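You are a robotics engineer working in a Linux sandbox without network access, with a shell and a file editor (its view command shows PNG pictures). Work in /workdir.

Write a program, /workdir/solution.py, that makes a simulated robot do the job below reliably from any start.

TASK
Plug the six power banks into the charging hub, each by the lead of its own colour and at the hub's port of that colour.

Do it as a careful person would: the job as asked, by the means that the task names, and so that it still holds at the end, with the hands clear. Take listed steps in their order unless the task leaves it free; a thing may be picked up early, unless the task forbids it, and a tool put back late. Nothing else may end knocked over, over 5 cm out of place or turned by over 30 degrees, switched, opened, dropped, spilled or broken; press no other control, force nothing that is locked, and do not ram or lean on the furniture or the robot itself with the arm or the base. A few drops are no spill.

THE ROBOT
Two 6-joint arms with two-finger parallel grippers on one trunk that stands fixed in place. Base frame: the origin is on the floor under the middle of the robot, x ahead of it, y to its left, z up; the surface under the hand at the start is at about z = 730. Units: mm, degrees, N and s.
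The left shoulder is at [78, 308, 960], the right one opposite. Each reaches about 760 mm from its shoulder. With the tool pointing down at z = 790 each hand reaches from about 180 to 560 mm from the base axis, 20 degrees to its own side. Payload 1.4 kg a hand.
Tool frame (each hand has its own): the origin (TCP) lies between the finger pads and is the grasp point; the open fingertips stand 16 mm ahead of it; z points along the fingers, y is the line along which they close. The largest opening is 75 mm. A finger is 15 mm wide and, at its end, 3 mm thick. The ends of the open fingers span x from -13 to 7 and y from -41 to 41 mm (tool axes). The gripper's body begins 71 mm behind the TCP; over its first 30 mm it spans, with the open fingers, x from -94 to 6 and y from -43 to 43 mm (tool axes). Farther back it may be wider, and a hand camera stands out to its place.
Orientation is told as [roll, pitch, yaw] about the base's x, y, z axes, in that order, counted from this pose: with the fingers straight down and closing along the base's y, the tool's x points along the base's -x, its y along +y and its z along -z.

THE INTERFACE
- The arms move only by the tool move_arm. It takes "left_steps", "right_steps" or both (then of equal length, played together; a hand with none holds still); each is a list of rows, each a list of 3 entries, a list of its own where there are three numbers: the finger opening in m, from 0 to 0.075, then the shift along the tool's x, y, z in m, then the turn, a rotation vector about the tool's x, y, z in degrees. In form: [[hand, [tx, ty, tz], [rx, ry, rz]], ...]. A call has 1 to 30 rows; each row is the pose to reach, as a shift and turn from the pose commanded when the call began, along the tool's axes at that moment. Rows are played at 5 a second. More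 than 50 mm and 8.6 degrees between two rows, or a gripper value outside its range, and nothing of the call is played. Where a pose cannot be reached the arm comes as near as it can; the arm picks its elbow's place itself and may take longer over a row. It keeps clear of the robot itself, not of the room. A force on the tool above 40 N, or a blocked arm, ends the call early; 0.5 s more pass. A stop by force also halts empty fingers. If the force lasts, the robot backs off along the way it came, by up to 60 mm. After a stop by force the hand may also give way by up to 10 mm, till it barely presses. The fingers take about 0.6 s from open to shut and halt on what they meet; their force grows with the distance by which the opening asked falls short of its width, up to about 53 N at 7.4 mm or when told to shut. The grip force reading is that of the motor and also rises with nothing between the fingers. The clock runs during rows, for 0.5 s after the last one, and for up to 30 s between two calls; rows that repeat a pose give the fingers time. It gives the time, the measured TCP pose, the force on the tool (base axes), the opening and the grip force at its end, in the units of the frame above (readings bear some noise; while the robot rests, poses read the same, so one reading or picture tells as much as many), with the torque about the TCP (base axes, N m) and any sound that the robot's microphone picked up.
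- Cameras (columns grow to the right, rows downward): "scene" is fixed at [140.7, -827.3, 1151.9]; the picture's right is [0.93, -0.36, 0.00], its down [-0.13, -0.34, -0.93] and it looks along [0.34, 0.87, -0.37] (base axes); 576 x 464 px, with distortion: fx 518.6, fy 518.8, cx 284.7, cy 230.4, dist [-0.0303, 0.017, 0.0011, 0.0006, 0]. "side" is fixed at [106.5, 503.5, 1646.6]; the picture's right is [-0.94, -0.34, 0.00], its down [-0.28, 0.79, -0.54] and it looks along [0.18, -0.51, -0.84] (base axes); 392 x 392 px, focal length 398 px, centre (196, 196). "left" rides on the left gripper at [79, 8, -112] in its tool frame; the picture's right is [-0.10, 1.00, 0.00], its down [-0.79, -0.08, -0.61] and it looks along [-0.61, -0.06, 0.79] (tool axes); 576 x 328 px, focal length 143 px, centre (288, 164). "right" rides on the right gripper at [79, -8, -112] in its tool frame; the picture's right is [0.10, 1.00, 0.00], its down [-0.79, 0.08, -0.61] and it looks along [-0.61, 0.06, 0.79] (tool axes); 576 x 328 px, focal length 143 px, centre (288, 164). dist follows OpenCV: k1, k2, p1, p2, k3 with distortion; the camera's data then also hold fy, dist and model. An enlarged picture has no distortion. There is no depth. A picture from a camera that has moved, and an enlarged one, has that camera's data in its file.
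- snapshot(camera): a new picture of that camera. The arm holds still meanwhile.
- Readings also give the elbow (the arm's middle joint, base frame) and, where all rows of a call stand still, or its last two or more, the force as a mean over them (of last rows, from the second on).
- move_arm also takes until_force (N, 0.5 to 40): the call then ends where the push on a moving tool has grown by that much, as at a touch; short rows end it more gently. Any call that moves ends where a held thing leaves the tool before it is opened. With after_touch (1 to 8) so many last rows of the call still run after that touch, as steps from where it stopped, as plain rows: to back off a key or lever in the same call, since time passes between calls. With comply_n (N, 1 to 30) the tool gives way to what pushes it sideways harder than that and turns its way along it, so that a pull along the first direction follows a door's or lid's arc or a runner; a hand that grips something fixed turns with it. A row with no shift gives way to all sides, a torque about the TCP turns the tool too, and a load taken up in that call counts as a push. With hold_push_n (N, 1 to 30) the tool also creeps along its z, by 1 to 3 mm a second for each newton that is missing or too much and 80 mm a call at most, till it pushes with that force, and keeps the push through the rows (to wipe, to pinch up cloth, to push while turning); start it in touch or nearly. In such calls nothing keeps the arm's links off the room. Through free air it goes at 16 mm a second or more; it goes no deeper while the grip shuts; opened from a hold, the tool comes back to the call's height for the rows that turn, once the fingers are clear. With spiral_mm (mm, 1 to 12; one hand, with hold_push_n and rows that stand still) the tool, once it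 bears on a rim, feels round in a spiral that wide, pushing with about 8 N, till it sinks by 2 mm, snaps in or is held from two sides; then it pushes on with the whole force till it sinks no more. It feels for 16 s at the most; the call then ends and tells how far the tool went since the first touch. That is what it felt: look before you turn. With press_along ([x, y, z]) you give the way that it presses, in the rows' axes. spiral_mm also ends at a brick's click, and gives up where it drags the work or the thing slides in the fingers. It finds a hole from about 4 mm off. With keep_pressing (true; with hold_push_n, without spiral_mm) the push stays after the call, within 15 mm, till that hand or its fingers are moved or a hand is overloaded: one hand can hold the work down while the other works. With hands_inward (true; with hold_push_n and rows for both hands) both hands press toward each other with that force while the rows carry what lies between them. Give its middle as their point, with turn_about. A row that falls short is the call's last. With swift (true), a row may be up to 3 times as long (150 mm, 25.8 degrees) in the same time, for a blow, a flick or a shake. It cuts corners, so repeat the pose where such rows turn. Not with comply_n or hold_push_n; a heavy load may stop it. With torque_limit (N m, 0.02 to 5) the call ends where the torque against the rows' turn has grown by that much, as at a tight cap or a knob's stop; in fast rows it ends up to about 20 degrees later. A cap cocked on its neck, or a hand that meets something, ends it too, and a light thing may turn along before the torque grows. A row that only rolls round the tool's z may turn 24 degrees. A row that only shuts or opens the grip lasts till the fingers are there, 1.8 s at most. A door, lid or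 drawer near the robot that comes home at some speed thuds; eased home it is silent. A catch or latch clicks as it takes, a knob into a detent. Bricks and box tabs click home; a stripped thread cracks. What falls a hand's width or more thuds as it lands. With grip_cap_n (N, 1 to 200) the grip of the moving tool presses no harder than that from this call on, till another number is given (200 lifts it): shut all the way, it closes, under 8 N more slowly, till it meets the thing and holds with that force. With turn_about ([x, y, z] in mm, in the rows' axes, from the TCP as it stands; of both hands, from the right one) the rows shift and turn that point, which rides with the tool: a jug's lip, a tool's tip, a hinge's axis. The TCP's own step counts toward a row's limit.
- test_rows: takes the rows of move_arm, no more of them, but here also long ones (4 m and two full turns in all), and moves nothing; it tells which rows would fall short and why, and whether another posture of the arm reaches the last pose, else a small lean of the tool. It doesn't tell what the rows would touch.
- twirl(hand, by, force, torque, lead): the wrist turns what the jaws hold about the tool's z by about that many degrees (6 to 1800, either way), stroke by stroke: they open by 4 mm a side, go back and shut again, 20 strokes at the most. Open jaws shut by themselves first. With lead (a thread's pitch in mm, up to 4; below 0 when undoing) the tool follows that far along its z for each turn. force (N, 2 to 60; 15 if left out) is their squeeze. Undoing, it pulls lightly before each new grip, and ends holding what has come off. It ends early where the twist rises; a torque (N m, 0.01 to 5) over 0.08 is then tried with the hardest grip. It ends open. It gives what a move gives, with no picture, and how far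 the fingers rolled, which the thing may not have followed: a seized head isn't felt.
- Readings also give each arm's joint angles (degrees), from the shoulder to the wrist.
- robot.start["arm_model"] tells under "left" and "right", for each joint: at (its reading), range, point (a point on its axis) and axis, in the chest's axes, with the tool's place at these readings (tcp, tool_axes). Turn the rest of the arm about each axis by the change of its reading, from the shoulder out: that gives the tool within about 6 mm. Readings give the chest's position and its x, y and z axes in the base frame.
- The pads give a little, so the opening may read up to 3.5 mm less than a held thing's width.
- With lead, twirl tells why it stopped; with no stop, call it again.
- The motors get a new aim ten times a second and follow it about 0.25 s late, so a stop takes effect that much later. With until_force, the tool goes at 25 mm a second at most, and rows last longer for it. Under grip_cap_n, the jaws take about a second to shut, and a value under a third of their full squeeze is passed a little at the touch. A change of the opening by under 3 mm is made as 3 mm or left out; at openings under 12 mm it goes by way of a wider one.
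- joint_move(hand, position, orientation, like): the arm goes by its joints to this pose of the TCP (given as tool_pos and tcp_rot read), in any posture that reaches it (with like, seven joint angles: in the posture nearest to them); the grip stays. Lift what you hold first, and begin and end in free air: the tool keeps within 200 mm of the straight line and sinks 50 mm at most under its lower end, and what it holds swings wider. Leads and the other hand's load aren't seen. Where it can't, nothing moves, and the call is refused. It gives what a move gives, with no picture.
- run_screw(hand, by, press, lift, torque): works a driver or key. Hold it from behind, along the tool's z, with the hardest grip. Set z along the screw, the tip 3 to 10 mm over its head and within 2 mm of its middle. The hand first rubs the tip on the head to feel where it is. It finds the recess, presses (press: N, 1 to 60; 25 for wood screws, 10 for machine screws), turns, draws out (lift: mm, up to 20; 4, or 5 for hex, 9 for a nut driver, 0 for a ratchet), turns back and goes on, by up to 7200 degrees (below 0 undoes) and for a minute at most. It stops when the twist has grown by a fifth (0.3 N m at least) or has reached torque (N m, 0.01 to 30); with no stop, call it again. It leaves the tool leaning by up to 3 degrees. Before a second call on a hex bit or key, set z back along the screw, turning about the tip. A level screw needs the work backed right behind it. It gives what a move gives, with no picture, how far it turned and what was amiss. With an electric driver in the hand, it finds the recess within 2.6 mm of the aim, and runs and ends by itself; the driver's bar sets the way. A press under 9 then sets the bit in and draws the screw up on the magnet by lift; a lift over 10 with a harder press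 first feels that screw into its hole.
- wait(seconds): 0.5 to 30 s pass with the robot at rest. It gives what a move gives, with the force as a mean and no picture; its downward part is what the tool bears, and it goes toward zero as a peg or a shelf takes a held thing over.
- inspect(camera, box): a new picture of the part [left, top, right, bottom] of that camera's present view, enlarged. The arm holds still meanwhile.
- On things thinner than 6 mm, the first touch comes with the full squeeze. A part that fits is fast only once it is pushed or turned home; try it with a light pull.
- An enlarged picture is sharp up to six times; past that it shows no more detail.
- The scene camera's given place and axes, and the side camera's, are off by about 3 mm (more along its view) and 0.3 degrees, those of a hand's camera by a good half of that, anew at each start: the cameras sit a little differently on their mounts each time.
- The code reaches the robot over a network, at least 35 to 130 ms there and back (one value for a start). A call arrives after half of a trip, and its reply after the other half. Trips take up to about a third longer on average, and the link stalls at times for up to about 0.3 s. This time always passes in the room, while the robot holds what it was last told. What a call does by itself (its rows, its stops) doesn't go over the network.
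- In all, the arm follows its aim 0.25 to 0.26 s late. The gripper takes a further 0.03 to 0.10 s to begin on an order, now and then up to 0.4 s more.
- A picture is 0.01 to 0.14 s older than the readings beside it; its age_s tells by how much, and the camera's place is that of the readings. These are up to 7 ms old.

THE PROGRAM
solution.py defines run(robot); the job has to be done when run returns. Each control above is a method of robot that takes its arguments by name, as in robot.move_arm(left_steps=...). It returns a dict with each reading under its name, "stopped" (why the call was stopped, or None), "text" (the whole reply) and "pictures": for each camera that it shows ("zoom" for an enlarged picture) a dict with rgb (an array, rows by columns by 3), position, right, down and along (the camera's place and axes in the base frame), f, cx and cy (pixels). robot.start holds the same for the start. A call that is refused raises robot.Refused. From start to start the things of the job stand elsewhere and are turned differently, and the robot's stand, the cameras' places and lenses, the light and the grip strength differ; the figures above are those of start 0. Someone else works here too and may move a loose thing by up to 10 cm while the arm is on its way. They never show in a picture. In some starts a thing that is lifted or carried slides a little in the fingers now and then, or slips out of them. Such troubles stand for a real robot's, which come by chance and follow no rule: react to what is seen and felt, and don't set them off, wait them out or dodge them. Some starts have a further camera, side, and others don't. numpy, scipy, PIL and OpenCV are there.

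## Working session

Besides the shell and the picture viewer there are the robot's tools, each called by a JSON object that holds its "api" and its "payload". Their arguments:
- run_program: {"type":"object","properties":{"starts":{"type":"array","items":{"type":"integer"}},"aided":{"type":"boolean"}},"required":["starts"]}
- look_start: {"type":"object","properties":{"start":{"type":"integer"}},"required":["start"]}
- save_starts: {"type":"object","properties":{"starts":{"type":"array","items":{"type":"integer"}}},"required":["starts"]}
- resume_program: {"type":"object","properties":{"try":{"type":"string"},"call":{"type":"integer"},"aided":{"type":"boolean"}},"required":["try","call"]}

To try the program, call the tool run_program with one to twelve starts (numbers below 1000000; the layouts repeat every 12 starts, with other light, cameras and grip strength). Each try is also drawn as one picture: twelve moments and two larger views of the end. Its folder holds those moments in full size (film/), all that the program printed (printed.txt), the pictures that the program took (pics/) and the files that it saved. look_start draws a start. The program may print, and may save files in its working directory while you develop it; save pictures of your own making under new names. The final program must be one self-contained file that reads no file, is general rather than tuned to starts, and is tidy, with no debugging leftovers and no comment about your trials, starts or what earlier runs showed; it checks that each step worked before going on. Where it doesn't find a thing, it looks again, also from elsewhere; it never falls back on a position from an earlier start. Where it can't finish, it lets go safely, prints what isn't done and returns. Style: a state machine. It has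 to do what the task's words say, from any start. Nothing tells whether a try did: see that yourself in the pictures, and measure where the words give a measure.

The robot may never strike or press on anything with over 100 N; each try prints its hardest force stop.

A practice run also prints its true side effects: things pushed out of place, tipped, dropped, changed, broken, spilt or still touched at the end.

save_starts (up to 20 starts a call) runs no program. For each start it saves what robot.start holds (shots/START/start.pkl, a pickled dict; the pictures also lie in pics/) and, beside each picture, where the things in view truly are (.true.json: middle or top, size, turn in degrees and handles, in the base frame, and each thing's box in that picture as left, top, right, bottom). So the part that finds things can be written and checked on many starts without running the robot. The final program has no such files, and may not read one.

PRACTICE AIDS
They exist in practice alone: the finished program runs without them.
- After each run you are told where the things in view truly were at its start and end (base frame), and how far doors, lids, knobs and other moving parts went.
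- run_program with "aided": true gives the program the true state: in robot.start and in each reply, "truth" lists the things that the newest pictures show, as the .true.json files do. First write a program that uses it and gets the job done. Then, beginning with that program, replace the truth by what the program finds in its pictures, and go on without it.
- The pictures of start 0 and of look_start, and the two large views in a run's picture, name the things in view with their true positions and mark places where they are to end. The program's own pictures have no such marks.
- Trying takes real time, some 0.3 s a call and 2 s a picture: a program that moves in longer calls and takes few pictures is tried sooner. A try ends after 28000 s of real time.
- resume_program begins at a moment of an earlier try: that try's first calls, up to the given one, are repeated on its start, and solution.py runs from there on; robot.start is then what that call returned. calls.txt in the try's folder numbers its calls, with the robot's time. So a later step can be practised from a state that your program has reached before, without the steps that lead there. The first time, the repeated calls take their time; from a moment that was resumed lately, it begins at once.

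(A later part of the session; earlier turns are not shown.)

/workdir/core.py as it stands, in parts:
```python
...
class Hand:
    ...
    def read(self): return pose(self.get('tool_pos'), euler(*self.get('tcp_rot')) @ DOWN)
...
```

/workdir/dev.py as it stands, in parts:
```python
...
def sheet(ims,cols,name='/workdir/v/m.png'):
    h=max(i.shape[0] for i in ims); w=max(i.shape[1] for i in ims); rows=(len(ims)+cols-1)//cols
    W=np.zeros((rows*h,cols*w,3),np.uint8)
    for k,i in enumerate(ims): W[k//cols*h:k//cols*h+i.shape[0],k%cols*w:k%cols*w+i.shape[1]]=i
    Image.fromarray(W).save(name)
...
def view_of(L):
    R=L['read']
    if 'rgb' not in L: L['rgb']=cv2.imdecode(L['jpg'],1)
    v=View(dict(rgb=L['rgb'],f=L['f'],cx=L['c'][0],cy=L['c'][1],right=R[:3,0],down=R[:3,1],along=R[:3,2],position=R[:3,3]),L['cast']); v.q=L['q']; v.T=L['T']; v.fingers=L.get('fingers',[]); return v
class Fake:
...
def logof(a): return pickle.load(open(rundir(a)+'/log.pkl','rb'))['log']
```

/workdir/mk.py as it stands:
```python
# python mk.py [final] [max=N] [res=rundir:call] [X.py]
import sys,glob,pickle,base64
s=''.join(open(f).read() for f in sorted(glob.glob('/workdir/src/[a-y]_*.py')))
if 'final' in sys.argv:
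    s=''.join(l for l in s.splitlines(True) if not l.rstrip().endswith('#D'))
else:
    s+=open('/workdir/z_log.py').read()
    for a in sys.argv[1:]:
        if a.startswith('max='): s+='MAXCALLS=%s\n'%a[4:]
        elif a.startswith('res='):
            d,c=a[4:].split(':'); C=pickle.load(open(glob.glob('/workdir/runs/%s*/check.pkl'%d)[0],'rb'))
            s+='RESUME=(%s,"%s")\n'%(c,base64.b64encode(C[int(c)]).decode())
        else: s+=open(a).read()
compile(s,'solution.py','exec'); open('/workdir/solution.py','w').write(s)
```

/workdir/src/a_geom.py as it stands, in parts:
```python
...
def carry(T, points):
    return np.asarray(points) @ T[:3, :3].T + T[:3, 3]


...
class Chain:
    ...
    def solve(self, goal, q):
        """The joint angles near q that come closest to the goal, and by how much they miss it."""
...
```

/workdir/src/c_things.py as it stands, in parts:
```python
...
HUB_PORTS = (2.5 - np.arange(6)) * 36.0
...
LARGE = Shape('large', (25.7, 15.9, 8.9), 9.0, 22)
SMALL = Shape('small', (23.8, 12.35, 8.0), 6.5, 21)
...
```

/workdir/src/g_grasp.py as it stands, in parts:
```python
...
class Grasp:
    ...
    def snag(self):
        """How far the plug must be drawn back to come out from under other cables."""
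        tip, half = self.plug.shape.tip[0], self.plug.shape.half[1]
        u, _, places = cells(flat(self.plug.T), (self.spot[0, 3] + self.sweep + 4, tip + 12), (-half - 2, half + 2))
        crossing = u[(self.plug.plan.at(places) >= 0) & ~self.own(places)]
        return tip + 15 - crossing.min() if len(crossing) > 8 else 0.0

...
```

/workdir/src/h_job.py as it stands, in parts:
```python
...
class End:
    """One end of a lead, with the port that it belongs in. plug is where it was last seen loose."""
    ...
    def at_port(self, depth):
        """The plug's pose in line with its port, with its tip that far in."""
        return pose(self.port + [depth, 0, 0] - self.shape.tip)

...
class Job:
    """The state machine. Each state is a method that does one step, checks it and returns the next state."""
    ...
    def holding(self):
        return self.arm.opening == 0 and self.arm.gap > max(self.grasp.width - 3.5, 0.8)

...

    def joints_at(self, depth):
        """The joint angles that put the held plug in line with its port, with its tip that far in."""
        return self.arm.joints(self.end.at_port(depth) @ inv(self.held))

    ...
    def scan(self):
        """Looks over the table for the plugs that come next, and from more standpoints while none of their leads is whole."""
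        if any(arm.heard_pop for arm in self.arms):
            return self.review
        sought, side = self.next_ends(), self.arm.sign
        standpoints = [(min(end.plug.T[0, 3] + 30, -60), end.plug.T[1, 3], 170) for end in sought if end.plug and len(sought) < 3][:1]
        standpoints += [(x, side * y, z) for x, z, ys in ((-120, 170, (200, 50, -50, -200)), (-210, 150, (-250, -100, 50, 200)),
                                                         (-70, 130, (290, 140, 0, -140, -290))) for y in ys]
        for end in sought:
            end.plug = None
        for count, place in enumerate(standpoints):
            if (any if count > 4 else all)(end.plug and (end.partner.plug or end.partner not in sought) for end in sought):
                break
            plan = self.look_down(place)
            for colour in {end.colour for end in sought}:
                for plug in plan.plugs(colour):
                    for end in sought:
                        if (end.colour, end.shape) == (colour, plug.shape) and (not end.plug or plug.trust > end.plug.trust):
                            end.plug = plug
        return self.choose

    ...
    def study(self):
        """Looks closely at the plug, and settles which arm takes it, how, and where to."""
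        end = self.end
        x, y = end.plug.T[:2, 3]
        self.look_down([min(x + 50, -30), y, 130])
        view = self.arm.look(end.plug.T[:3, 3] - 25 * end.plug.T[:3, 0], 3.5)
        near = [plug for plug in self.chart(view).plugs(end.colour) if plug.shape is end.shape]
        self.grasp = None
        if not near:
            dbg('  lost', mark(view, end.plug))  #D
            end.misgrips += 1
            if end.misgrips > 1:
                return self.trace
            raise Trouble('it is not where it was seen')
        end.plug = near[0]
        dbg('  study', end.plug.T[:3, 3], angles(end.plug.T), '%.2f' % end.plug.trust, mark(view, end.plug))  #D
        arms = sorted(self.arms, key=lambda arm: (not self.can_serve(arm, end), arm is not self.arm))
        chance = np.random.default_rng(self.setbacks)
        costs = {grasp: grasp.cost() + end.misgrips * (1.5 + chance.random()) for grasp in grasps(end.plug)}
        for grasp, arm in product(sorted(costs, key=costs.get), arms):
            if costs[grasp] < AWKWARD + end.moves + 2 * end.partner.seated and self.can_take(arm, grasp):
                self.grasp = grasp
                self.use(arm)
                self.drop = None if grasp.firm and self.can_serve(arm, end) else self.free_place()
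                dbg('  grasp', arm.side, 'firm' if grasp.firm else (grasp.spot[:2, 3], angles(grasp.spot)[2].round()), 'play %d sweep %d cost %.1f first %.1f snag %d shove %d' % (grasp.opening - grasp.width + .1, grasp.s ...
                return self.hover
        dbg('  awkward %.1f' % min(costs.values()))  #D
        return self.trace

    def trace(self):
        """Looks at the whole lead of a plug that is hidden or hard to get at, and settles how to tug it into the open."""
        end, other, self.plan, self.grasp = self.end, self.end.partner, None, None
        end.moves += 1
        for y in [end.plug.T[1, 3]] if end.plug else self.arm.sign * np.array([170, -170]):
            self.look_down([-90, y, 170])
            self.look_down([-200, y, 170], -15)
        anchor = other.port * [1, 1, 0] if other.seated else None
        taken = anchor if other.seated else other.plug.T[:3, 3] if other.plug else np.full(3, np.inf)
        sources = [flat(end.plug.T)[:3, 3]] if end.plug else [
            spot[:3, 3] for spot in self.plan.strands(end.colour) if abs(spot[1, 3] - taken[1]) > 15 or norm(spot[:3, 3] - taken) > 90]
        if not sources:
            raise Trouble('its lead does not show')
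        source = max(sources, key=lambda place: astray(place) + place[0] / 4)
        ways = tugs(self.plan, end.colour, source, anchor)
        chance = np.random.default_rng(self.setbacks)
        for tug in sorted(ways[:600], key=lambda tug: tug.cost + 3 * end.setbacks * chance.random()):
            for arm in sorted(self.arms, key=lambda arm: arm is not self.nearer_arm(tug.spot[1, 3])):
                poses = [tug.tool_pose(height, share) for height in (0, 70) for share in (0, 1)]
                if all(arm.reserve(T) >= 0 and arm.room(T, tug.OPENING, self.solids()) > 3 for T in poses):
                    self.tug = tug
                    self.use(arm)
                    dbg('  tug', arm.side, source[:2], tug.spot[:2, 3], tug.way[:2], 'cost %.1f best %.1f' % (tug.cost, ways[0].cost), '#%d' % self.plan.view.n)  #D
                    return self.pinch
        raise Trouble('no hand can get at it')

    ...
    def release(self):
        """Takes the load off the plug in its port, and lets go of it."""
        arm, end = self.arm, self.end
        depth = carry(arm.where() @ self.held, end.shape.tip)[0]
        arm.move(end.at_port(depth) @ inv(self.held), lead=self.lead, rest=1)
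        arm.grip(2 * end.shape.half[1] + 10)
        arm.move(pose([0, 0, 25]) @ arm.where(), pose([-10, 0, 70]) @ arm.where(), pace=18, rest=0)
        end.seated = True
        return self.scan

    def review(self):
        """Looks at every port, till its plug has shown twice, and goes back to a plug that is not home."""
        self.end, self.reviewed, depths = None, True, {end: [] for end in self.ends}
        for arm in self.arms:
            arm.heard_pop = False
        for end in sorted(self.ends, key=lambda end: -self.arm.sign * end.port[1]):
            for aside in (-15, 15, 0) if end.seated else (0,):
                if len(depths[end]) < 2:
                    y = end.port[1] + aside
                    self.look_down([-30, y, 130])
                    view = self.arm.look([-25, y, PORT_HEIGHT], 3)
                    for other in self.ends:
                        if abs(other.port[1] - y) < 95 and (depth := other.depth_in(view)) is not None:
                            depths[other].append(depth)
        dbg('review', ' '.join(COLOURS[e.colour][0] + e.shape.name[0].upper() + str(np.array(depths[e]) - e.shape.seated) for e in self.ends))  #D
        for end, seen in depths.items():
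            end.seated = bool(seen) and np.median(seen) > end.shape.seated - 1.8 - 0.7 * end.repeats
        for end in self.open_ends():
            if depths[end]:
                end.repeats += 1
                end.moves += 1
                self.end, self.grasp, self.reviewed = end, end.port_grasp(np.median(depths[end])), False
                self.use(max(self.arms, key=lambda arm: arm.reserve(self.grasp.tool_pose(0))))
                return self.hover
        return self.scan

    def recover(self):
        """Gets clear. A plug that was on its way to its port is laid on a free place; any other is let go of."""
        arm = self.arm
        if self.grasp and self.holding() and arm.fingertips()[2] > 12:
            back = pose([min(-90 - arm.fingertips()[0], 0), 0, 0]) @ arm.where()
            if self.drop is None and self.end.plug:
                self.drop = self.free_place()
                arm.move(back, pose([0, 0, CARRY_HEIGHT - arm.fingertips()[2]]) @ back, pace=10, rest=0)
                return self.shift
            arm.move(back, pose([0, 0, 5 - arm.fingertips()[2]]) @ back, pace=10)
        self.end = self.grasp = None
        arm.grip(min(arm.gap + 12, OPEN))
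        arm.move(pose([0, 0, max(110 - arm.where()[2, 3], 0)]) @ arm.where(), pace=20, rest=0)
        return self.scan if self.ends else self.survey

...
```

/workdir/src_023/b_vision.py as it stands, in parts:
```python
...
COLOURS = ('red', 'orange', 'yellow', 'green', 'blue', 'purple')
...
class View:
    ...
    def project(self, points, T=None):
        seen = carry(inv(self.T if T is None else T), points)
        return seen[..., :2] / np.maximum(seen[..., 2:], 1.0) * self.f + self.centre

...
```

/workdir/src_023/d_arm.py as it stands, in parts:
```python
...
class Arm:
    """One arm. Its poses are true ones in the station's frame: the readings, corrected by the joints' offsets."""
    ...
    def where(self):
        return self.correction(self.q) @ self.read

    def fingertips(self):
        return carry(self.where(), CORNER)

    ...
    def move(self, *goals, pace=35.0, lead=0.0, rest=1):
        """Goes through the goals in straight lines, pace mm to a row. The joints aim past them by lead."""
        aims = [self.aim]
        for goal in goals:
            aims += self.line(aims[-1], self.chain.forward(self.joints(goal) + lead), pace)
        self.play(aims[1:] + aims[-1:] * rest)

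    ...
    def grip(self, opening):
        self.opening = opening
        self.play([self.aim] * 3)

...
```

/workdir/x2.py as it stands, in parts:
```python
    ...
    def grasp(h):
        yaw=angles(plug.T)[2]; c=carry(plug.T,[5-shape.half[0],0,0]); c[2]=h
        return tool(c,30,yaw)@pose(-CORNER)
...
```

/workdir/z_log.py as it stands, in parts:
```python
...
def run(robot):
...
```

```bash
cd /workdir && python - <<'E'
p='/workdir/src/h_job.py'; s=open(p).read()
def rep(a,b):
    global s
    assert s.count(a)==1,(a,s.count(a)); s=s.replace(a,b)
rep("if self.grasp and self.holding() and arm.fingertips()[2] > 12:","if self.held is not None and self.holding() and arm.fingertips()[2] > 12 and self.depth() < 1.5:")
rep("        self.end = self.grasp = None\n        arm.grip(min","        self.end = None\n        arm.grip(min")
rep("    def joints_at(self, depth):",'''    def depth(self):
        """How far the held plug's tip is past the line of the ports."""
        return carry(self.arm.where() @ self.held, self.end.shape.tip)[0]

    def joints_at(self, depth):''')
rep('''        depth = carry(arm.where() @ self.held, end.shape.tip)[0]
        arm.move(end.at_port(depth) @''','''        arm.move(end.at_port(self.depth()) @''')
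rep('''        if any(arm.heard_pop for arm in self.arms):
            return self.review
''','''        self.held = None
        if any(arm.heard_pop for arm in self.arms):
            return self.review
''')
rep("        self.grasp = None\n        if not near:","        if not near:")
rep("end, other, self.plan, self.grasp = self.end, self.end.partner, None, None","end, other, self.plan = self.end, self.end.partner, None")
rep("        self.end, self.reviewed, depths = None, True,","        self.end = self.drop = None\n        self.reviewed, depths = True,")
open(p,'w').write(s)
E
python mk.py max=1100
```

```text
(no output)
```

{"api": "run_program", "payload": {"starts": [0,3,4,5]}}

```text
start 0: the program ran to its end; ended at 34 s after 29 calls; force stops 0; side effects: none; picture: runs/024_start0/film.png
truly, at the start (base frame, mm): orange lead middle [355.0, 100.0, 732.0]; orange large plug middle [474.0, 134.0, 734.0], turned -64.0 degrees; orange small plug middle [455.0, 173.0, 734.0], turned -64.0 degrees; red lead middle [349.0, 65.0, 732.0]; red large plug middle [472.0, 85.0, 734.0], turned -91.0 degrees; red small plug middle [471.0, 41.0, 734.0], turned -91.0 degrees; blue lead middle [361.0, 6.0, 732.0]; blue large plug middle [473.0, -48.0, 734.0], turned -105.0 degrees; blue small plug middle [484.0, -5.0, 734.0], turned -105.0 degrees; yellow lead middle [329.0, -140.0, 732.0]; yellow large plug middle [453.0, -140.0, 734.0], turned -100.0 degrees; yellow small plug middle [445.0, -183.0, 734.0], turned -100.0 degrees; purple lead middle [292.0, -216.0, 732.0]; purple large plug middle [400.0, -277.0, 734.0], turned -109.0 degrees; purple small plug middle [414.0, -236.0, 734.0], turned -109.0 degrees; green lead middle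 [317.0, -361.0, 732.0]
truly, at the end (base frame, mm): orange lead middle [355.0, 100.0, 732.0]; orange large plug middle [474.0, 134.0, 734.0], turned -64.0 degrees; orange small plug middle [455.0, 173.0, 734.0], turned -64.0 degrees; red lead middle [349.0, 65.0, 732.0]; red large plug middle [472.0, 85.0, 734.0], turned -91.0 degrees; red small plug middle [471.0, 41.0, 734.0], turned -91.0 degrees; blue lead middle [361.0, 6.0, 732.0]; blue large plug middle [473.0, -48.0, 734.0], turned -105.0 degrees; blue small plug middle [484.0, -5.0, 734.0], turned -105.0 degrees; yellow lead middle [329.0, -140.0, 732.0]; yellow large plug middle [453.0, -140.0, 734.0], turned -100.0 degrees; yellow small plug middle [445.0, -183.0, 734.0], turned -100.0 degrees; purple lead middle [292.0, -216.0, 732.0]; purple large plug middle [400.0, -277.0, 734.0], turned -109.0 degrees; purple small plug middle [414.0, -236.0, 734.0], turned -109.0 degrees; green lead middle [317.0, -361.0, 732.0]
    nn = _nx.indices(size, typ)
    res = empty((N,) + dimensions, dtype=dtype)
ValueError: negative dimensions are not allowed

start 3: the program ran to its end; ended at 30 s after 24 calls; force stops 0; side effects: none; picture: runs/024_start3/film.png
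truly, at the start (base frame, mm): orange lead middle [291.0, 216.0, 732.0]; orange large plug middle [412.0, 243.0, 734.0], turned -67.0 degrees; orange small plug middle [394.0, 284.0, 734.0], turned -67.0 degrees; red lead middle [358.0, 222.0, 734.0]; red large plug middle [483.0, 196.0, 734.0], turned -129.0 degrees; red small plug middle [455.0, 162.0, 734.0], turned -129.0 degrees; blue lead middle [380.0, 39.0, 732.0]; blue large plug middle [504.0, 32.0, 734.0], turned -83.0 degrees; blue small plug middle [498.0, 76.0, 734.0], turned -83.0 degrees; yellow lead middle [373.0, -64.0, 732.0]; yellow large plug middle [486.0, -12.0, 734.0], turned -75.0 degrees; yellow small plug middle [497.0, -54.0, 734.0], turned -75.0 degrees; purple lead middle [313.0, -164.0, 734.0]; purple large plug middle [440.0, -161.0, 735.0], turned -77.0 degrees; purple small plug middle [422.0, -107.0, 734.0], turned -81.0 degrees; green lead middle [353.0, -189.0, 733.0]
truly, at the end (base frame, mm): orange lead middle [291.0, 216.0, 732.0]; orange large plug middle [412.0, 243.0, 734.0], turned -67.0 degrees; orange small plug middle [394.0, 284.0, 734.0], turned -67.0 degrees; red lead middle [358.0, 222.0, 734.0]; red large plug middle [483.0, 196.0, 734.0], turned -129.0 degrees; red small plug middle [455.0, 162.0, 734.0], turned -129.0 degrees; blue lead middle [380.0, 39.0, 732.0]; blue large plug middle [504.0, 32.0, 734.0], turned -83.0 degrees; blue small plug middle [498.0, 76.0, 734.0], turned -83.0 degrees; yellow lead middle [373.0, -64.0, 732.0]; yellow large plug middle [486.0, -12.0, 734.0], turned -75.0 degrees; yellow small plug middle [497.0, -54.0, 734.0], turned -75.0 degrees; purple lead middle [313.0, -164.0, 734.0]; purple large plug middle [440.0, -161.0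, 735.0], turned -77.0 degrees; purple small plug middle [422.0, -107.0, 734.0], turned -81.0 degrees; green lead middle [353.0, -189.0, 733.0]
    nn = _nx.indices(size, typ)
    res = empty((N,) + dimensions, dtype=dtype)
ValueError: negative dimensions are not allowed

start 4: the program ran to its end; ended at 33 s after 29 calls; force stops 0; side effects: none; picture: runs/024_start4/film.png
truly, at the start (base frame, mm): orange lead middle [296.0, 288.0, 732.0]; orange large plug middle [400.0, 220.0, 734.0], turned -113.0 degrees; orange small plug middle [417.0, 261.0, 734.0], turned -113.0 degrees; red lead middle [271.0, 121.0, 732.0]; red large plug middle [393.0, 144.0, 734.0], turned -90.0 degrees; red small plug middle [393.0, 100.0, 734.0], turned -90.0 degrees; blue lead middle [382.0, 77.0, 734.0]; blue large plug middle [499.0, 113.0, 734.0], turned -62.0 degrees; blue small plug middle [479.0, 152.0, 734.0], turned -62.0 degrees; yellow lead middle [357.0, 10.0, 732.0]; yellow large plug middle [478.0, -15.0, 734.0], turned -112.0 degrees; yellow small plug middle [462.0, -56.0, 734.0], turned -112.0 degrees; purple lead middle [334.0, -215.0, 732.0]; purple large plug middle [449.0, -182.0, 734.0], turned -69.0 degrees; purple small plug middle [436.0, -139.0, 734.0], turned -59.0 degrees; green lead middle [286.0, -306.0, 732.0]
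truly, at the end (base frame, mm): orange lead middle [296.0, 288.0, 732.0]; orange large plug middle [400.0, 220.0, 734.0], turned -113.0 degrees; orange small plug middle [417.0, 261.0, 734.0], turned -113.0 degrees; red lead middle [271.0, 121.0, 732.0]; red large plug middle [393.0, 144.0, 734.0], turned -90.0 degrees; red small plug middle [393.0, 100.0, 734.0], turned -90.0 degrees; blue lead middle [382.0, 77.0, 734.0]; blue large plug middle [499.0, 113.0, 734.0], turned -62.0 degrees; blue small plug middle [479.0, 152.0, 734.0], turned -62.0 degrees; yellow lead middle [357.0, 10.0, 732.0]; yellow large plug middle [478.0, -15.0, 734.0], turned -112.0 degrees; yellow small plug middle [462.0, -56.0, 734.0], turned -112.0 degrees; purple lead middle [334.0, -215.0, 732.0]; purple large plug middle [449.0, -182.0, 734.0], turned -69.0 degrees; purple small plug middle [436.0, -139.0, 734.0], turned -59.0 degrees; green lead middle [286.0, -306.0, 732.0]
    nn = _nx.indices(size, typ)
    res = empty((N,) + dimensions, dtype=dtype)
ValueError: negative dimensions are not allowed

start 5: the program ran to its end; ended at 28 s after 26 calls; force stops 0; side effects: none; picture: runs/024_start5/film.png
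truly, at the start (base frame, mm): orange lead middle [239.0, 294.0, 732.0]; orange large plug middle [361.0, 270.0, 734.0], turned -91.0 degrees; orange small plug middle [361.0, 314.0, 734.0], turned -91.0 degrees; red lead middle [288.0, 166.0, 732.0]; red large plug middle [396.0, 227.0, 734.0], turned -71.0 degrees; red small plug middle [410.0, 186.0, 734.0], turned -71.0 degrees; blue lead middle [368.0, 87.0, 732.0]; blue large plug middle [489.0, 60.0, 734.0], turned -92.0 degrees; blue small plug middle [491.0, 104.0, 734.0], turned -92.0 degrees; yellow lead middle [326.0, 16.0, 732.0]; yellow large plug middle [450.0, 6.0, 734.0], turned -105.0 degrees; yellow small plug middle [439.0, -36.0, 734.0], turned -105.0 degrees; purple lead middle [344.0, -177.0, 734.0]; purple large plug middle [460.0, -136.0, 734.0], turned -64.0 degrees; purple small plug middle [440.0, -97.0, 734.0], turned -62.0 degrees; green lead middle [270.0, -218.0, 732.0]
truly, at the end (base frame, mm): orange lead middle [239.0, 294.0, 732.0]; orange large plug middle [361.0, 270.0, 734.0], turned -91.0 degrees; orange small plug middle [361.0, 314.0, 734.0], turned -91.0 degrees; red lead middle [288.0, 166.0, 732.0]; red large plug middle [396.0, 227.0, 734.0], turned -71.0 degrees; red small plug middle [410.0, 186.0, 734.0], turned -71.0 degrees; blue lead middle [368.0, 87.0, 732.0]; blue large plug middle [489.0, 60.0, 734.0], turned -92.0 degrees; blue small plug middle [491.0, 104.0, 734.0], turned -92.0 degrees; yellow lead middle [326.0, 16.0, 732.0]; yellow large plug middle [450.0, 6.0, 734.0], turned -105.0 degrees; yellow small plug middle [439.0, -36.0, 734.0], turned -105.0 degrees; purple lead middle [344.0, -177.0, 734.0]; purple large plug middle [460.0, -136.0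, 734.0], turned -64.0 degrees; purple small plug middle [440.0, -97.0, 734.0], turned -62.0 degrees; green lead middle [270.0, -218.0, 732.0]
    nn = _nx.indices(size, typ)
    res = empty((N,) + dimensions, dtype=dtype)
ValueError: negative dimensions are not allowed
```

```bash
cd /workdir && sed -i 's/(self.spot\[0, 3\] + self.sweep + 4, tip + 12), (-half - 2/(min(self.spot[0, 3] + self.sweep + 4, tip + 12), tip + 12), (-half - 2/' src/g_grasp.py && cat > dry.py <<'E'
# dry run of the state machine on logged pictures, to catch exceptions
import dev,collections,traceback
from dev import *
L=logof('023_start3'); seen=collections.Counter()
dev.dbg=lambda *a:None; dev.mark=lambda *a:''
class Stop(Exception): pass
def cp(job,state):
    seen[state.__name__]+=1
    if sum(seen.values())>N[0]: raise Stop
dev.checkpoint=cp
def play(s,aims,may_stall=False):
    s.aim=s.read=aims[-1]; s.q=s.chain.solve(s.read,s.q)[0]; s.snapped=True
    s.gap=s.opening or (2 if J.tug and J.end and NOW[0] else J.grasp.width-1 if J.grasp else 0)
NOW=[0]
def look(s,target,zoom):
    cam=(s.where()@s.mount)[:3,3]
    i=min(POOL,key=lambda i:norm(L[i]['T'][:3,3]-cam)+30*abs(L[i]['f']/143-zoom)); v=view_of(L[i]); v.n=i; return v
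Arm.play=play; Arm.look=look; Arm.register=lambda *a,**k:True
_p=Job.pinch
def pinch(s):
    NOW[0]=1
    try: return _p(s)
    finally: NOW[0]=0
Job.pinch=pinch
import builtins; dev.print=lambda *a:seen.update(['T:'+a[0].split(':')[-1][:28]])
for POOL,seated,n in ((range(8,22),'',25),(range(144,151),'brpy',40),(range(192,198),'brpyo',25)):
    r=Fake(3); r.Refused=KeyError; J=Job(r); N=[sum(seen.values())+n]
    for a in J.arms: a.station=L[20]['station']
    J.arm=J.arms[1]
    for port,c,b in zip(HUB_PORTS,(3,4,0,5,2,1),(220,-175,265,-265,175,-220)):
        p=End(c,LARGE,port),End(c,SMALL,b); p[0].partner,p[1].partner=p[::-1]; J.ends+=p
        for e in p: e.seated=COLOURS[c][0] in seated
    J.reviewed=len(seated)<5
    try: J.run(J.scan)
    except Stop: pass
    except Exception: traceback.print_exc()
print(dict(seen))
E
time python dry.py
```

```text
{'scan': 14, 'choose': 13, 'study': 12, 'hover': 10, 'descend': 6, 'take': 6, 'lift': 6, 'offer': 3, 'shift': 5, 'trace': 2, 'pinch': 2, 'pull': 2, 'T: its cable slipped out of th': 2, 'recover': 6, 'T: it is not where it was seen': 4}
real	0m11.525s
user	0m10.702s
sys	0m1.020s
```

```bash
cd /workdir && python mk.py max=1100
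```

```text
(no output)
```

{"api": "run_program", "payload": {"starts": [0,3,4,5]}}

```text
start 0: the program ran to its end; ended at 1364 s after 1101 calls; force stops 0; side effects: none; picture: runs/025_start0/film.png
truly, at the start (base frame, mm): orange lead middle [355.0, 100.0, 732.0]; orange large plug middle [474.0, 134.0, 734.0], turned -64.0 degrees; orange small plug middle [455.0, 173.0, 734.0], turned -64.0 degrees; red lead middle [349.0, 65.0, 732.0]; red large plug middle [472.0, 85.0, 734.0], turned -91.0 degrees; red small plug middle [471.0, 41.0, 734.0], turned -91.0 degrees; blue lead middle [361.0, 6.0, 732.0]; blue large plug middle [473.0, -48.0, 734.0], turned -105.0 degrees; blue small plug middle [484.0, -5.0, 734.0], turned -105.0 degrees; yellow lead middle [329.0, -140.0, 732.0]; yellow large plug middle [453.0, -140.0, 734.0], turned -100.0 degrees; yellow small plug middle [445.0, -183.0, 734.0], turned -100.0 degrees; purple lead middle [292.0, -216.0, 732.0]; purple large plug middle [400.0, -277.0, 734.0], turned -109.0 degrees; purple small plug middle [414.0, -236.0, 734.0], turned -109.0 degrees; green lead middle [317.0, -361.0, 732.0]
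truly, at the end (base frame, mm): orange lead middle [410.0, -255.0, 747.0]; orange large plug middle [518.0, -190.0, 764.0], turned -90.0 degrees; orange small plug middle [518.0, -320.0, 764.0], turned -90.0 degrees; red lead middle [401.0, -115.0, 741.0]; red large plug middle [517.0, -83.0, 764.0], turned -88.0 degrees; red small plug middle [441.0, -6.0, 734.0], turned -24.0 degrees; blue lead middle [440.0, -147.0, 749.0]; blue large plug middle [517.0, -46.0, 764.0], turned -90.0 degrees; blue small plug middle [518.0, -275.0, 764.0], turned -91.0 degrees; yellow lead middle [437.0, -54.0, 745.0]; yellow large plug middle [518.0, -154.0, 764.0], turned -90.0 degrees; yellow small plug middle [515.0, 74.0, 764.0], turned -90.0 degrees; purple lead middle [434.0, -241.0, 748.0]; purple large plug middle [518.0, -118.0, 764.0], turned -90.0 degrees; purple small plug middle [517.0, -365.0, 764.0], turned -91.0 degrees; green lead middle [407.0, 47.0, 746.0]
green large plug: the fingers shut to 0 mm on its cable
red small plug: it is not where it was seen
yellow small plug: it is not where it was seen

start 3: the program ran to its end; ended at 1220 s after 1005 calls; force stops 1, the hardest at 40 N; side effects: none; picture: runs/025_start3/film.png
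truly, at the start (base frame, mm): orange lead middle [291.0, 216.0, 732.0]; orange large plug middle [412.0, 243.0, 734.0], turned -67.0 degrees; orange small plug middle [394.0, 284.0, 734.0], turned -67.0 degrees; red lead middle [358.0, 222.0, 734.0]; red large plug middle [483.0, 196.0, 734.0], turned -129.0 degrees; red small plug middle [455.0, 162.0, 734.0], turned -129.0 degrees; blue lead middle [380.0, 39.0, 732.0]; blue large plug middle [504.0, 32.0, 734.0], turned -83.0 degrees; blue small plug middle [498.0, 76.0, 734.0], turned -83.0 degrees; yellow lead middle [373.0, -64.0, 732.0]; yellow large plug middle [486.0, -12.0, 734.0], turned -75.0 degrees; yellow small plug middle [497.0, -54.0, 734.0], turned -75.0 degrees; purple lead middle [313.0, -164.0, 734.0]; purple large plug middle [440.0, -161.0, 735.0], turned -77.0 degrees; purple small plug middle [422.0, -107.0, 734.0], turned -81.0 degrees; green lead middle [353.0, -189.0, 733.0]
truly, at the end (base frame, mm): orange lead middle [413.0, -155.0, 751.0]; orange large plug middle [518.0, -90.0, 764.0], turned -90.0 degrees; orange small plug middle [517.0, -219.0, 764.0], turned -91.0 degrees; red lead middle [436.0, 120.0, 750.0]; red large plug middle [517.0, 18.0, 764.0], turned -90.0 degrees; red small plug middle [518.0, 265.0, 764.0], turned -89.0 degrees; blue lead middle [456.0, -21.0, 756.0]; blue large plug middle [517.0, 54.0, 764.0], turned -90.0 degrees; blue small plug middle [517.0, -174.0, 764.0], turned -92.0 degrees; yellow lead middle [425.0, 59.0, 757.0]; yellow large plug middle [517.0, -53.0, 764.0], turned -91.0 degrees; yellow small plug middle [517.0, 174.0, 764.0], turned -88.0 degrees; purple lead middle [428.0, -144.0, 748.0]; purple large plug middle [517.0,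 -18.0, 764.0], turned -89.0 degrees; purple small plug middle [517.0, -264.0, 764.0], turned -91.0 degrees; green lead middle [295.0, -195.0, 731.0]
green large plug: it is not where it was seen
green large plug: it is not where it was seen
green small plug: it is not where it was seen
green large plug: it is not where it was seen
green small plug: the right arm was stopped: stopped in row 1 (right hand): the force on the tool passed its limit at 40 N (the readings are from after the stop); the commanded pose is now the measured one
green large plug: it is not where it was seen
green large plug: its cable slipped out of the fingers
green large plug: the fingers shut to 0 mm on its cable
green small plug: the fingers shut to 0 mm on its cable
green small plug: it is not where it was seen
green small plug: it is not where it was seen
green small plug: it is not where it was seen
green small plug: it is not where it was seen
green small plug: it is not where it was seen
green small plug: it is not where it was seen
Not done: the green large plug is not in its port.
Not done: the green small plug is not in its port.

start 4: the program ran to its end; ended at 1110 s after 957 calls; force stops 0; side effects: loan green small is still touched; picture: runs/025_start4/film.png
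truly, at the start (base frame, mm): orange lead middle [296.0, 288.0, 732.0]; orange large plug middle [400.0, 220.0, 734.0], turned -113.0 degrees; orange small plug middle [417.0, 261.0, 734.0], turned -113.0 degrees; red lead middle [271.0, 121.0, 732.0]; red large plug middle [393.0, 144.0, 734.0], turned -90.0 degrees; red small plug middle [393.0, 100.0, 734.0], turned -90.0 degrees; blue lead middle [382.0, 77.0, 734.0]; blue large plug middle [499.0, 113.0, 734.0], turned -62.0 degrees; blue small plug middle [479.0, 152.0, 734.0], turned -62.0 degrees; yellow lead middle [357.0, 10.0, 732.0]; yellow large plug middle [478.0, -15.0, 734.0], turned -112.0 degrees; yellow small plug middle [462.0, -56.0, 734.0], turned -112.0 degrees; purple lead middle [334.0, -215.0, 732.0]; purple large plug middle [449.0, -182.0, 734.0], turned -69.0 degrees; purple small plug middle [436.0, -139.0, 734.0], turned -59.0 degrees; green lead middle [286.0, -306.0, 732.0]
truly, at the end (base frame, mm): orange lead middle [422.0, -169.0, 749.0]; orange large plug middle [517.0, -90.0, 763.0], turned -90.0 degrees; orange small plug middle [518.0, -219.0, 764.0], turned -91.0 degrees; red lead middle [433.0, 141.0, 745.0]; red large plug middle [517.0, 18.0, 764.0], turned -90.0 degrees; red small plug middle [518.0, 266.0, 765.0], turned -89.0 degrees; blue lead middle [436.0, -60.0, 749.0]; blue large plug middle [517.0, 54.0, 764.0], turned -90.0 degrees; blue small plug middle [518.0, -174.0, 764.0], turned -90.0 degrees; yellow lead middle [416.0, 0.0, 741.0]; yellow large plug middle [508.0, 15.0, 734.0], turned -103.0 degrees; yellow small plug middle [497.0, 86.0, 739.0], turned -91.0 degrees; purple lead middle [423.0, -134.0, 749.0]; purple large plug middle [517.0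, -18.0, 764.0], turned -90.0 degrees; purple small plug middle [517.0, -264.0, 764.0], turned -91.0 degrees; green lead middle [385.0, 194.0, 743.0]
yellow large plug: it is not where it was seen
yellow large plug: it is not where it was seen
yellow large plug: it is not where it was seen
yellow small plug: it is not where it was seen
yellow large plug: it is not where it was seen
yellow large plug: the fingers shut to 0 mm on its cable
yellow large plug: the fingers shut to 0 mm on its cable
yellow small plug: the fingers shut to 0 mm on its cable
green small plug: it is not where it was seen
CRASH le "solution.py", line 1279, in offer
    self.drop = self.free_place()
                ~~~~~~~~~~~~~~~^^
  File "solution.py", line 940, in free_place
    + np.maximum(apart - 260, 0) / 20 + 3 * (apart < 40) + 3 * (norm(places - plug.T[:2, 3], axis=1) < 30))
                                                                              ^^^^^^
AttributeError: 'NoneType' object has no attribute 'T'

start 5: the program ran to its end; ended at 664 s after 567 calls; force stops 0; side effects: none; picture: runs/025_start5/film.png
truly, at the start (base frame, mm): orange lead middle [239.0, 294.0, 732.0]; orange large plug middle [361.0, 270.0, 734.0], turned -91.0 degrees; orange small plug middle [361.0, 314.0, 734.0], turned -91.0 degrees; red lead middle [288.0, 166.0, 732.0]; red large plug middle [396.0, 227.0, 734.0], turned -71.0 degrees; red small plug middle [410.0, 186.0, 734.0], turned -71.0 degrees; blue lead middle [368.0, 87.0, 732.0]; blue large plug middle [489.0, 60.0, 734.0], turned -92.0 degrees; blue small plug middle [491.0, 104.0, 734.0], turned -92.0 degrees; yellow lead middle [326.0, 16.0, 732.0]; yellow large plug middle [450.0, 6.0, 734.0],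 turned -105.0 degrees; yellow small plug middle [439.0, -36.0, 734.0], turned -105.0 degrees; purple lead middle [344.0, -177.0, 734.0]; purple large plug middle [460.0, -136.0, 734.0], turned -64.0 degrees; purple small plug middle [440.0, -97.0, 734.0], turned -62.0 degrees; green lead middle [270.0, -218.0, 732.0]
truly, at the end (base frame, mm): orange lead middle [415.0, -113.0, 748.0]; orange large plug middle [517.0, -40.0, 764.0], turned -89.0 degrees; orange small plug middle [518.0, -170.0, 764.0], turned -90.0 degrees; red lead middle [443.0, 165.0, 749.0]; red large plug middle [517.0, 67.0, 764.0], turned -88.0 degrees; red small plug middle [517.0, 315.0, 764.0], turned -89.0 degrees; blue lead middle [441.0, 22.0, 753.0]; blue large plug middle [518.0, 104.0, 764.0], turned -90.0 degrees; blue small plug middle [518.0, -125.0, 764.0], turned -90.0 degrees; yellow lead middle [433.0, 110.0, 743.0]; yellow large plug middle [517.0, -4.0, 764.0], turned -90.0 degrees; yellow small plug middle [518.0, 224.0, 764.0], turned -89.0 degrees; purple lead middle [434.0, -91.0, 747.0]; purple large plug middle [518.0, 32.0, 764.0], turned -90.0 degrees; purple small plug middle [517.0, -215.0, 764.0], turned -90.0 degrees; green lead middle [410.0, 205.0, 746.0]
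blue large plug: it is not where it was seen
```

```bash
cd /workdir; python e20.py 025_start5 | cut -c1-200; python e20.py 025_start0 | cut -c1-200
```

```text
== 025_start5

@26 rL (-135,177,19) t1.23#13 L firm ly2x0.88#16 g14.8 go1 !snap F22>8.7
@54 rS (-74,144,67) t1.35#24 L firm ly2x0.86#27 g11.2 go1 F21>0.7 go1 !snap F21>7.5
@99 yL (-80,-44,-14) t1.34#42 L firm ly2x0.88#45 g14.8 go2 !snap F22>8.4
@129 yS (-69,-105,-11) t1.26#54 L firm ly2x0.86#57 g11.2 go1 !snap F21>5.7
@163 pL (-70,-186,26) t1.20#67 R firm ly2x0.88#70 g14.8 go3 !snap F22>9.0
@196 pS (-72,-136,-56) t1.25#80 R firm ly2x0.89#83 g11.2 go1 !snap F21>7.6
@229 gL (-158,-196,27) t1.34#93 R firm drop ly2x0.91#96 g14.8
@249 gL (-114,-24,10) t1.42#99 L firm sn9 ly2x0.86#102 g14.8 go2 !snap F22>8.5
@282 gS (-136,-217,-75) t1.41#111 L firm ly2x0.83#114 g11.2 go1 !snap F21>7.8
@311 bS (-39,53,3) t1.30#122 L firm drop ly2x0.88#125 g11.2
@337 bL lost#131 T:it is not where it was seen
@348 oL (-170,219,-0) t1.42#136 L firm ly2x0.91#139 g15.0 go3 !snap F22>9.0
@380 oS (-184,234,71) t1.55#149 L firm drop ly2x0.89#152 g11.2
@400 oS (-124,-201,-17) t1.50#155 R firm sn17 ly2x0.78#158 g11.2 go3 !snap F21>7.3
@448 bL lost#175
@451 bL trace L src(-25,-1) at(-132,-27) by(-87,-50) c-0.2#177 p1.8
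@465 bL (-132,-117,-47) t1.18#181 L firm co1.5 sn22 ly2x0.79#184 g14.8 go6 !snap F22>9.1
@505 bS (-67,-146,-41) t1.10#197 R firm sw10 ly2x0.89#200 g11.2 go1 !snap F21>7.4
review gL[0.3 0.3 0.6] gS[1.5 1.8 2.1] bL[-0.2 -0.2] bS[0.5 0.5 0.5] rL[-0.4 -0.2 -0.2] rS[0.8 0.8] pL[0.3 0.1 0.1 0.3] pS[1.5 1.0 1.0] yL[-0.4 -0.7 -0.2] yS[0.5 0.8 1.0] oL[-0.4 -0.4 -0.4] oS[0.8 0.5
> finish  @565 662s
real 912s cpu 30s calls 567 sim 664
== 025_start0

@31 bL (-58,53,-16) t1.43#15 R firm !thud ly3x0.84#19 g14.7 go1 !snap F22>7.3
@61 bS (-45,102,-28) t1.29#27 R firm ly2x0.89#30 g11.3 go1 !snap F21>7.6
@93 yL (-78,-40,-6) t1.56#40 R firm ly2x0.73#43 g14.7 go1 !snap F22>8.7
@121 yS (-56,-97,7) t1.43#51 R firm ly2x0.81#54 g11.3 go2 !snap F21>7.0
@156 pL (-130,-176,-20) t1.18#65 R firm ly2x0.91#68 g14.7 go1 !snap F22>8.1
@184 pS (-103,-136,-70) t1.28#76 R firm ly2x0.78#79 g11.5 go1 !snap F21>7.7
@221 oL (-56,234,24) t1.27#91 R firm ly2x0.88#94 g14.7 go1 !snap F22>8.9
@252 oS (-94,236,72) t1.12#102 R firm ly2x0.83#105 g11.3 go2 !snap F21>7.1
@292 gL (-93,-232,3) t1.15#118 awk4.4
@296 gL trace R src(-93,-232) at(-252,-242) by(-40,0) c-4.6#120 p0.0 T:the fingers shut to 0 mm on its 
@311 gL (-92,-231,4) t1.17#125 R firm co5.6 sn24 ly3x0.91#129 g14.7 go5 !snap F22>9.2
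@352 gS (-95,-244,-59) t1.23#141 R firm drop ly2x0.89#144 g11.3
@373 gS (-94,225,60) t1.39#147 L firm ly2x0.86#150 g11.3 go2 !snap F21>7.6
@405 rL (-60,186,40) t1.52#159 awk10.8
@408 rL trace R src(-60,186) at(-139,106) by(-42,-42) c-0.8#161 p1.2
@425 rL (-134,162,55) t1.21#166 awk9.0
@428 rL trace L src(-134,162) at(-182,56) by(-30,-52) c-1.1#168 p2.1
@443 rS (-44,176,54) t1.57#172 awk7.5
@446 rS trace R src(-44,176) at(-209,-13) by(-70,-121) c-2.6#174 p1.6
@483 rS lost#188 T:it is not where it was seen
@496 rL (-257,6,89) t1.47#194 R firm ly4x0.91#199 g14.7 go2 !snap F22>9.2
review gL[0.3 0.6] gS[0.5 0.8] bL[-0.7 -0.4 -1.2] bS[1.0 1.0] rL[-0.2 -0.2 -1.0 -0.7] rS[] pL[0.6 -0.2 -0.2] pS[2.1 1.5] yL[-1.0 -1.0] yS[-2.2 -2.2 -2.0] oL[-0.7 -0.7 -0.2] oS[1.5 1.5 1.0] ly2x0.31#24
review gL[-0.2 -0.2 0.6] gS[0.8 1.0 0.8] bL[-1.2 -0.7] bS[0.5 1.0 0.3] rL[-0.7 -0.7 -0.4] rS[] pL[-0.2 -0.2 0.1 0.1] pS[2.3 1.5 2.1] yL[-1.0 -1.0 -0.4 -0.7] yS[-2.2 -2.7 -1.7] oL[-0.7 -0.4 -0.2] oS[1.
@689 rS trace R src(-90,9) at(-173,-8) by(21,-77) c3.7#291 p1.6
@734 rS trace R src(-35,36) at(-161,-35) by(-39,-10) c0.6#309 p1.4
@780 rS trace R src(-36,36) at(-174,-35) by(-35,-20) c0.4#327 p1.4
@826 rS trace R src(-35,36) at(-169,-27) by(-35,-20) c0.6#345 p0.9
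@872 rS trace R src(-35,36) at(-169,-25) by(-35,-20) c0.6#363 p1.4
@918 rS trace R src(-36,36) at(-169,-27) by(-39,-10) c0.5#381 p1.4
@964 rS trace R src(-35,36) at(-171,-22) by(-35,-20) c0.6#399 p1.4
@1010 rS trace R src(-35,36) at(-168,-22) by(-35,-20) c0.4#417 p1.6
@1056 rS trace R src(-36,36) at(-170,-22) by(-35,-20) c0.5#435 p1.6
MAXCALLS
real 1461s cpu 59s calls 1101 sim 1364
```

```bash
cd /workdir && python e20.py 025_start3 | cut -c1-170 | tail -n +11 | grep -v ^review; python e20.py 025_start4 | cut -c1-170| grep -v ^review; cat > e22.py <<'E'
# e22.py RUN:idx:x,y[,z][:halfwidth mm] ... crops round a station point
from dev import *
ims=[];C={}
for a in sys.argv[1:]:
    r,ii,xy,*w=a.split(':'); w=float(w[0]) if w else 90
    if r not in C: C={r:logof(r)}
    p=np.array(([*map(float,xy.split(','))]+[4])[:3])
    for i in ii.split(','):
        l=C[r][int(i)]; v=view_of(l); c=v.project(p); k=int(w*v.f/norm(p-v.T[:3,3]))
        im=cv2.getRectSubPix((255*(v.rgb/255.)**.75).astype(np.uint8),(2*k,int(1.5*k)),tuple(map(float,c)))[::-1,::-1]
        im=cv2.resize(im,(400,300),interpolation=cv2.INTER_CUBIC); cv2.putText(im,r[9:]+':'+i+' '+l['tag'],(2,14),0,.5,(255,255,255)); ims.append(im)
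sheet(ims,4 if len(ims)!=6 else 3)
E
python e22.py 025_start0:159,166,172,188:-100,120:130 025_start0:290,308:-100,50:130 025_start0:242,243:-20,175,33:45
```

```text
@208 bL trace R src(-47,-42) at(-160,-54) by(-77,-21) c-2.4#85 p1.8
@222 bL (-139,-87,-45) t1.15#89 R firm sn19 ly2x0.84#92 g14.7 go4 !snap F22>8.5
@266 oL (-119,244,22) t1.50#107 L firm drop ly2x0.91#110 g14.7
@285 oL (-148,26,-32) t1.54#113 R firm sn10 ly2x0.86#116 g14.7 go1 !snap F22>8.0
@316 oS (-139,235,82) t1.48#124 L firm drop ly2x0.81#127 g11.2
@337 oS (-166,-159,19) t1.20#130 R firm sw5 co1.2 sn14 ly2x0.84#133 g11.2 go3 !snap F21>7.0
@373 gL (-16,-295,-42) t1.04#144 awk1.6
@376 gL trace R src(-16,-295) at(-94,-253) by(-77,21) c-0.7#146 p1.8
@390 gL (-16,-296,-43) t1.36#150 awk0.0
@393 gL trace R src(-16,-296) at(-157,-230) by(-77,21) c-0.6#152 p2.2
@407 gL (-13,-308,-36) t1.18#156 awk0.0
@410 gL trace R src(-13,-308) at(-210,-210) by(-69,40) c-1.4#158 p2.2
@428 gL (-15,-308,-44) t1.33#164 awk0.0
@431 gL trace R src(-15,-308) at(-231,-149) by(-57,57) c-3.8#166 p0.9
@449 gL (-28,-300,-45) t1.23#172 R firm sw25 co1.4 drop ly3x0.88#176 g14.7
@478 gL lost#182 T:it is not where it was seen
@489 yS (-103,-84,36) t0.98#187 awk11.1
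@492 yS trace R src(-103,-84) at(-234,-204) by(-28,-28) c-2.7#189 p1.3
@506 yL (-170,-64,52) t1.39#193 R firm ly2x0.84#196 g14.7 go4 !snap F22>9.1
@541 yS (-78,-131,-21) t1.32#207 awk12.3
@544 yS trace R src(-78,-131) at(-189,-83) by(-69,40) c-3.0#209 p2.0
@558 yS (-157,-111,-30) t1.47#213 L firm co6.0 sn34 ly2x0.73#216 g11.2 go1 F21>0.4 go1 F21>0.6 go1 !snap F21>6.9
@625 gL lost#239
@628 gL trace R src(-94,-56) at(-267,-157) by(-28,-28) c-4.1#241 p1.5
@646 gS (-94,-51,36) t1.05#247 awk10.4
@649 gS trace R src(-94,-51) at(-252,-170) by(-42,-42) c-4.2#249 p1.3
@667 gL lost#255 T:it is not where it was seen
@676 gL lost#259
@679 gL trace R src(-73,-43) at(-246,-194) by(-50,-87) c-3.7#261 p1.1
@715 gS lost#275 T:it is not where it was seen
@726 gL lost#280 T:it is not where it was seen
@755 gS (-99,-66,53) t0.91#293 awk11.9
@758 gS trace R src(-99,-66) at(-271,-232) by(-28,-28) c-4.1#295 !force T:the right arm was stopped: stopp
@775 gL (-99,-67,51) t0.94#301 awk14.6
@778 gL trace R src(-99,-67) at(-252,-217) by(-35,-20) c-3.8#303 p0.9
@796 gL lost#309 T:it is not where it was seen
@871 gL lost#349
@874 gL trace R src(-110,-82) at(-252,-222) by(-30,-52) c-3.7#351 p0.7 T:its cable slipped out of the fin
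@905 gL lost#362
@908 gL trace R src(-109,-94) at(-92,-151) by(20,-35) c6.7#364 p0.0 T:the fingers shut to 0 mm on its 
@922 gS lost#368
@925 gS trace R src(-131,-92) at(-232,-209) by(-20,-35) c-4.1#370 p0.2 T:the fingers shut to 0 mm on its 
@938 gS (-130,-91,127) t0.99#374 R firm sw5 drop ly1x0.36#376 T:it is not where it was seen
@948 gS (-131,-92,127) t0.98#379 R firm sw5 drop ly1x0.39#381 T:it is not where it was seen
@958 gS (-129,-91,127) t1.02#384 R firm drop ly1x0.33#386 T:it is not where it was seen
@968 gS (-131,-92,126) t1.09#389 R firm drop ly1x0.34#391 T:it is not where it was seen
@978 gS (-131,-92,125) t1.01#394 R firm sw20 drop ly2x0.39#397 T:it is not where it was seen
@995 gS (-127,-86,127) t1.04#400 R firm sw10 drop ly1x0.36#402 T:it is not where it was seen
> finish  @1003 1215s
real 1509s cpu 56s calls 1005 sim 1220
== 025_start4

@29 pL (-81,-182,22) t1.17#14 R firm ly2x0.88#17 g14.7 go1 !snap F22>8.7
@57 pS (-73,-129,-56) t1.27#25 R firm ly2x0.89#28 g11.1 go1 F21>0.5 go3 !snap F21>7.9
@106 bL (-32,112,27) t1.52#45 R firm ly2x0.88#48 g14.7 go1 !snap F22>8.6
@136 bS (-50,153,27) t1.30#56 L firm drop ly2x0.89#59 g11.3
@156 bS (-131,-97,-54) t1.46#62 R firm ly2x0.86#65 g11.1 go1 !snap F21>6.9
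@188 rL (-138,144,-0) t1.31#75 L firm ly2x0.91#78 g14.7 go1 !snap F22>9.0
@217 rS (-49,91,41) t1.55#86 L firm ly2x0.86#89 g11.3 go1 !snap F21>7.7
@252 oL (-130,221,-23) t1.55#100 L firm drop ly3x0.88#104 g14.9
@274 oL (-120,39,-21) t1.54#107 R firm ly2x0.91#110 g14.7 go2 !snap F22>9.2
@306 oS (-111,243,63) t1.43#119 L firm drop ly2x0.89#122 g11.3
@327 oS (-164,-174,-68) t1.50#125 R firm ly2x0.89#128 g11.3 go2 !snap F21>7.4
@359 gL (-138,-253,16) t1.17#138 R firm ly2x0.91#141 g14.7 go3 !snap F22>8.6
@391 gS (-174,-221,-73) t1.52#151 L firm ly3x0.86#155 g11.3 go1 !snap F21>6.8
@426 yS (-35,-58,21) t1.41#165 R firm sw5 co2.3 drop ly5x0.84#171 g11.3
@459 yL lost#177 T:it is not where it was seen
@470 yL lost#182
@473 yL trace L src(-24,-6) at(-144,-10) by(-100,0) c-0.4#184 p1.5
@492 yL (-24,-5,1) t1.22#190 awk2.7
@495 yL trace L src(-24,-5) at(-209,20) by(-97,26) c-3.0#192 p2.1
@522 yL lost#202 T:it is not where it was seen
@533 yL lost#207
@536 yL trace L src(-29,0) at(-263,42) by(-77,21) c-2.9#209 p2.1
@564 yL (-29,2,2) t1.03#219 awk1.6
@567 yL trace R src(-29,2) at(-224,-7) by(-100,0) c-3.2#221 p1.3
@592 yL lost#230 T:it is not where it was seen
@610 yS lost#238 T:it is not where it was seen
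@619 yL (-28,3,3) t1.00#242 awk8.2
@622 yL trace R src(-28,3) at(-238,-7) by(-87,-50) c-3.0#244 p2.1
@638 yL (-15,8,-3) t1.46#249 awk1.1
@641 yL trace R src(-15,8) at(-209,-34) by(-70,-121) c-2.8#251 p1.5
@666 yL lost#260 T:it is not where it was seen
@686 yL (-27,3,5) t1.38#269 awk8.4
@689 yL trace R src(-27,3) at(-237,-36) by(-100,0) c-3.3#271 p0.0 T:the fingers shut to 0 mm on its 
@713 yL lost#280
@716 yL trace L src(-27,3) at(-224,-48) by(-97,-26) c-3.5#282 p1.1
@739 yL (-27,3,5) t1.32#290 awk7.1
@742 yL trace R src(-27,3) at(-204,-44) by(-97,-26) c-3.3#292 p0.0 T:the fingers shut to 0 mm on its 
@757 yS lost#297
@760 yS trace R src(-25,5) at(-230,-32) by(-87,-50) c-3.4#299 p0.0 T:the fingers shut to 0 mm on its 
@786 yS (-285,49,91) t1.16#309 R firm drop ly4x0.73#314 g11.1 !pop
Traceback (most recent call last): F"solution.py",>-14.4 F"solution.py",>-14.4 F"solution.py",>-14.4 F"solution.py",>-14.4
real 1331s cpu 57s calls 957 sim 1110
```

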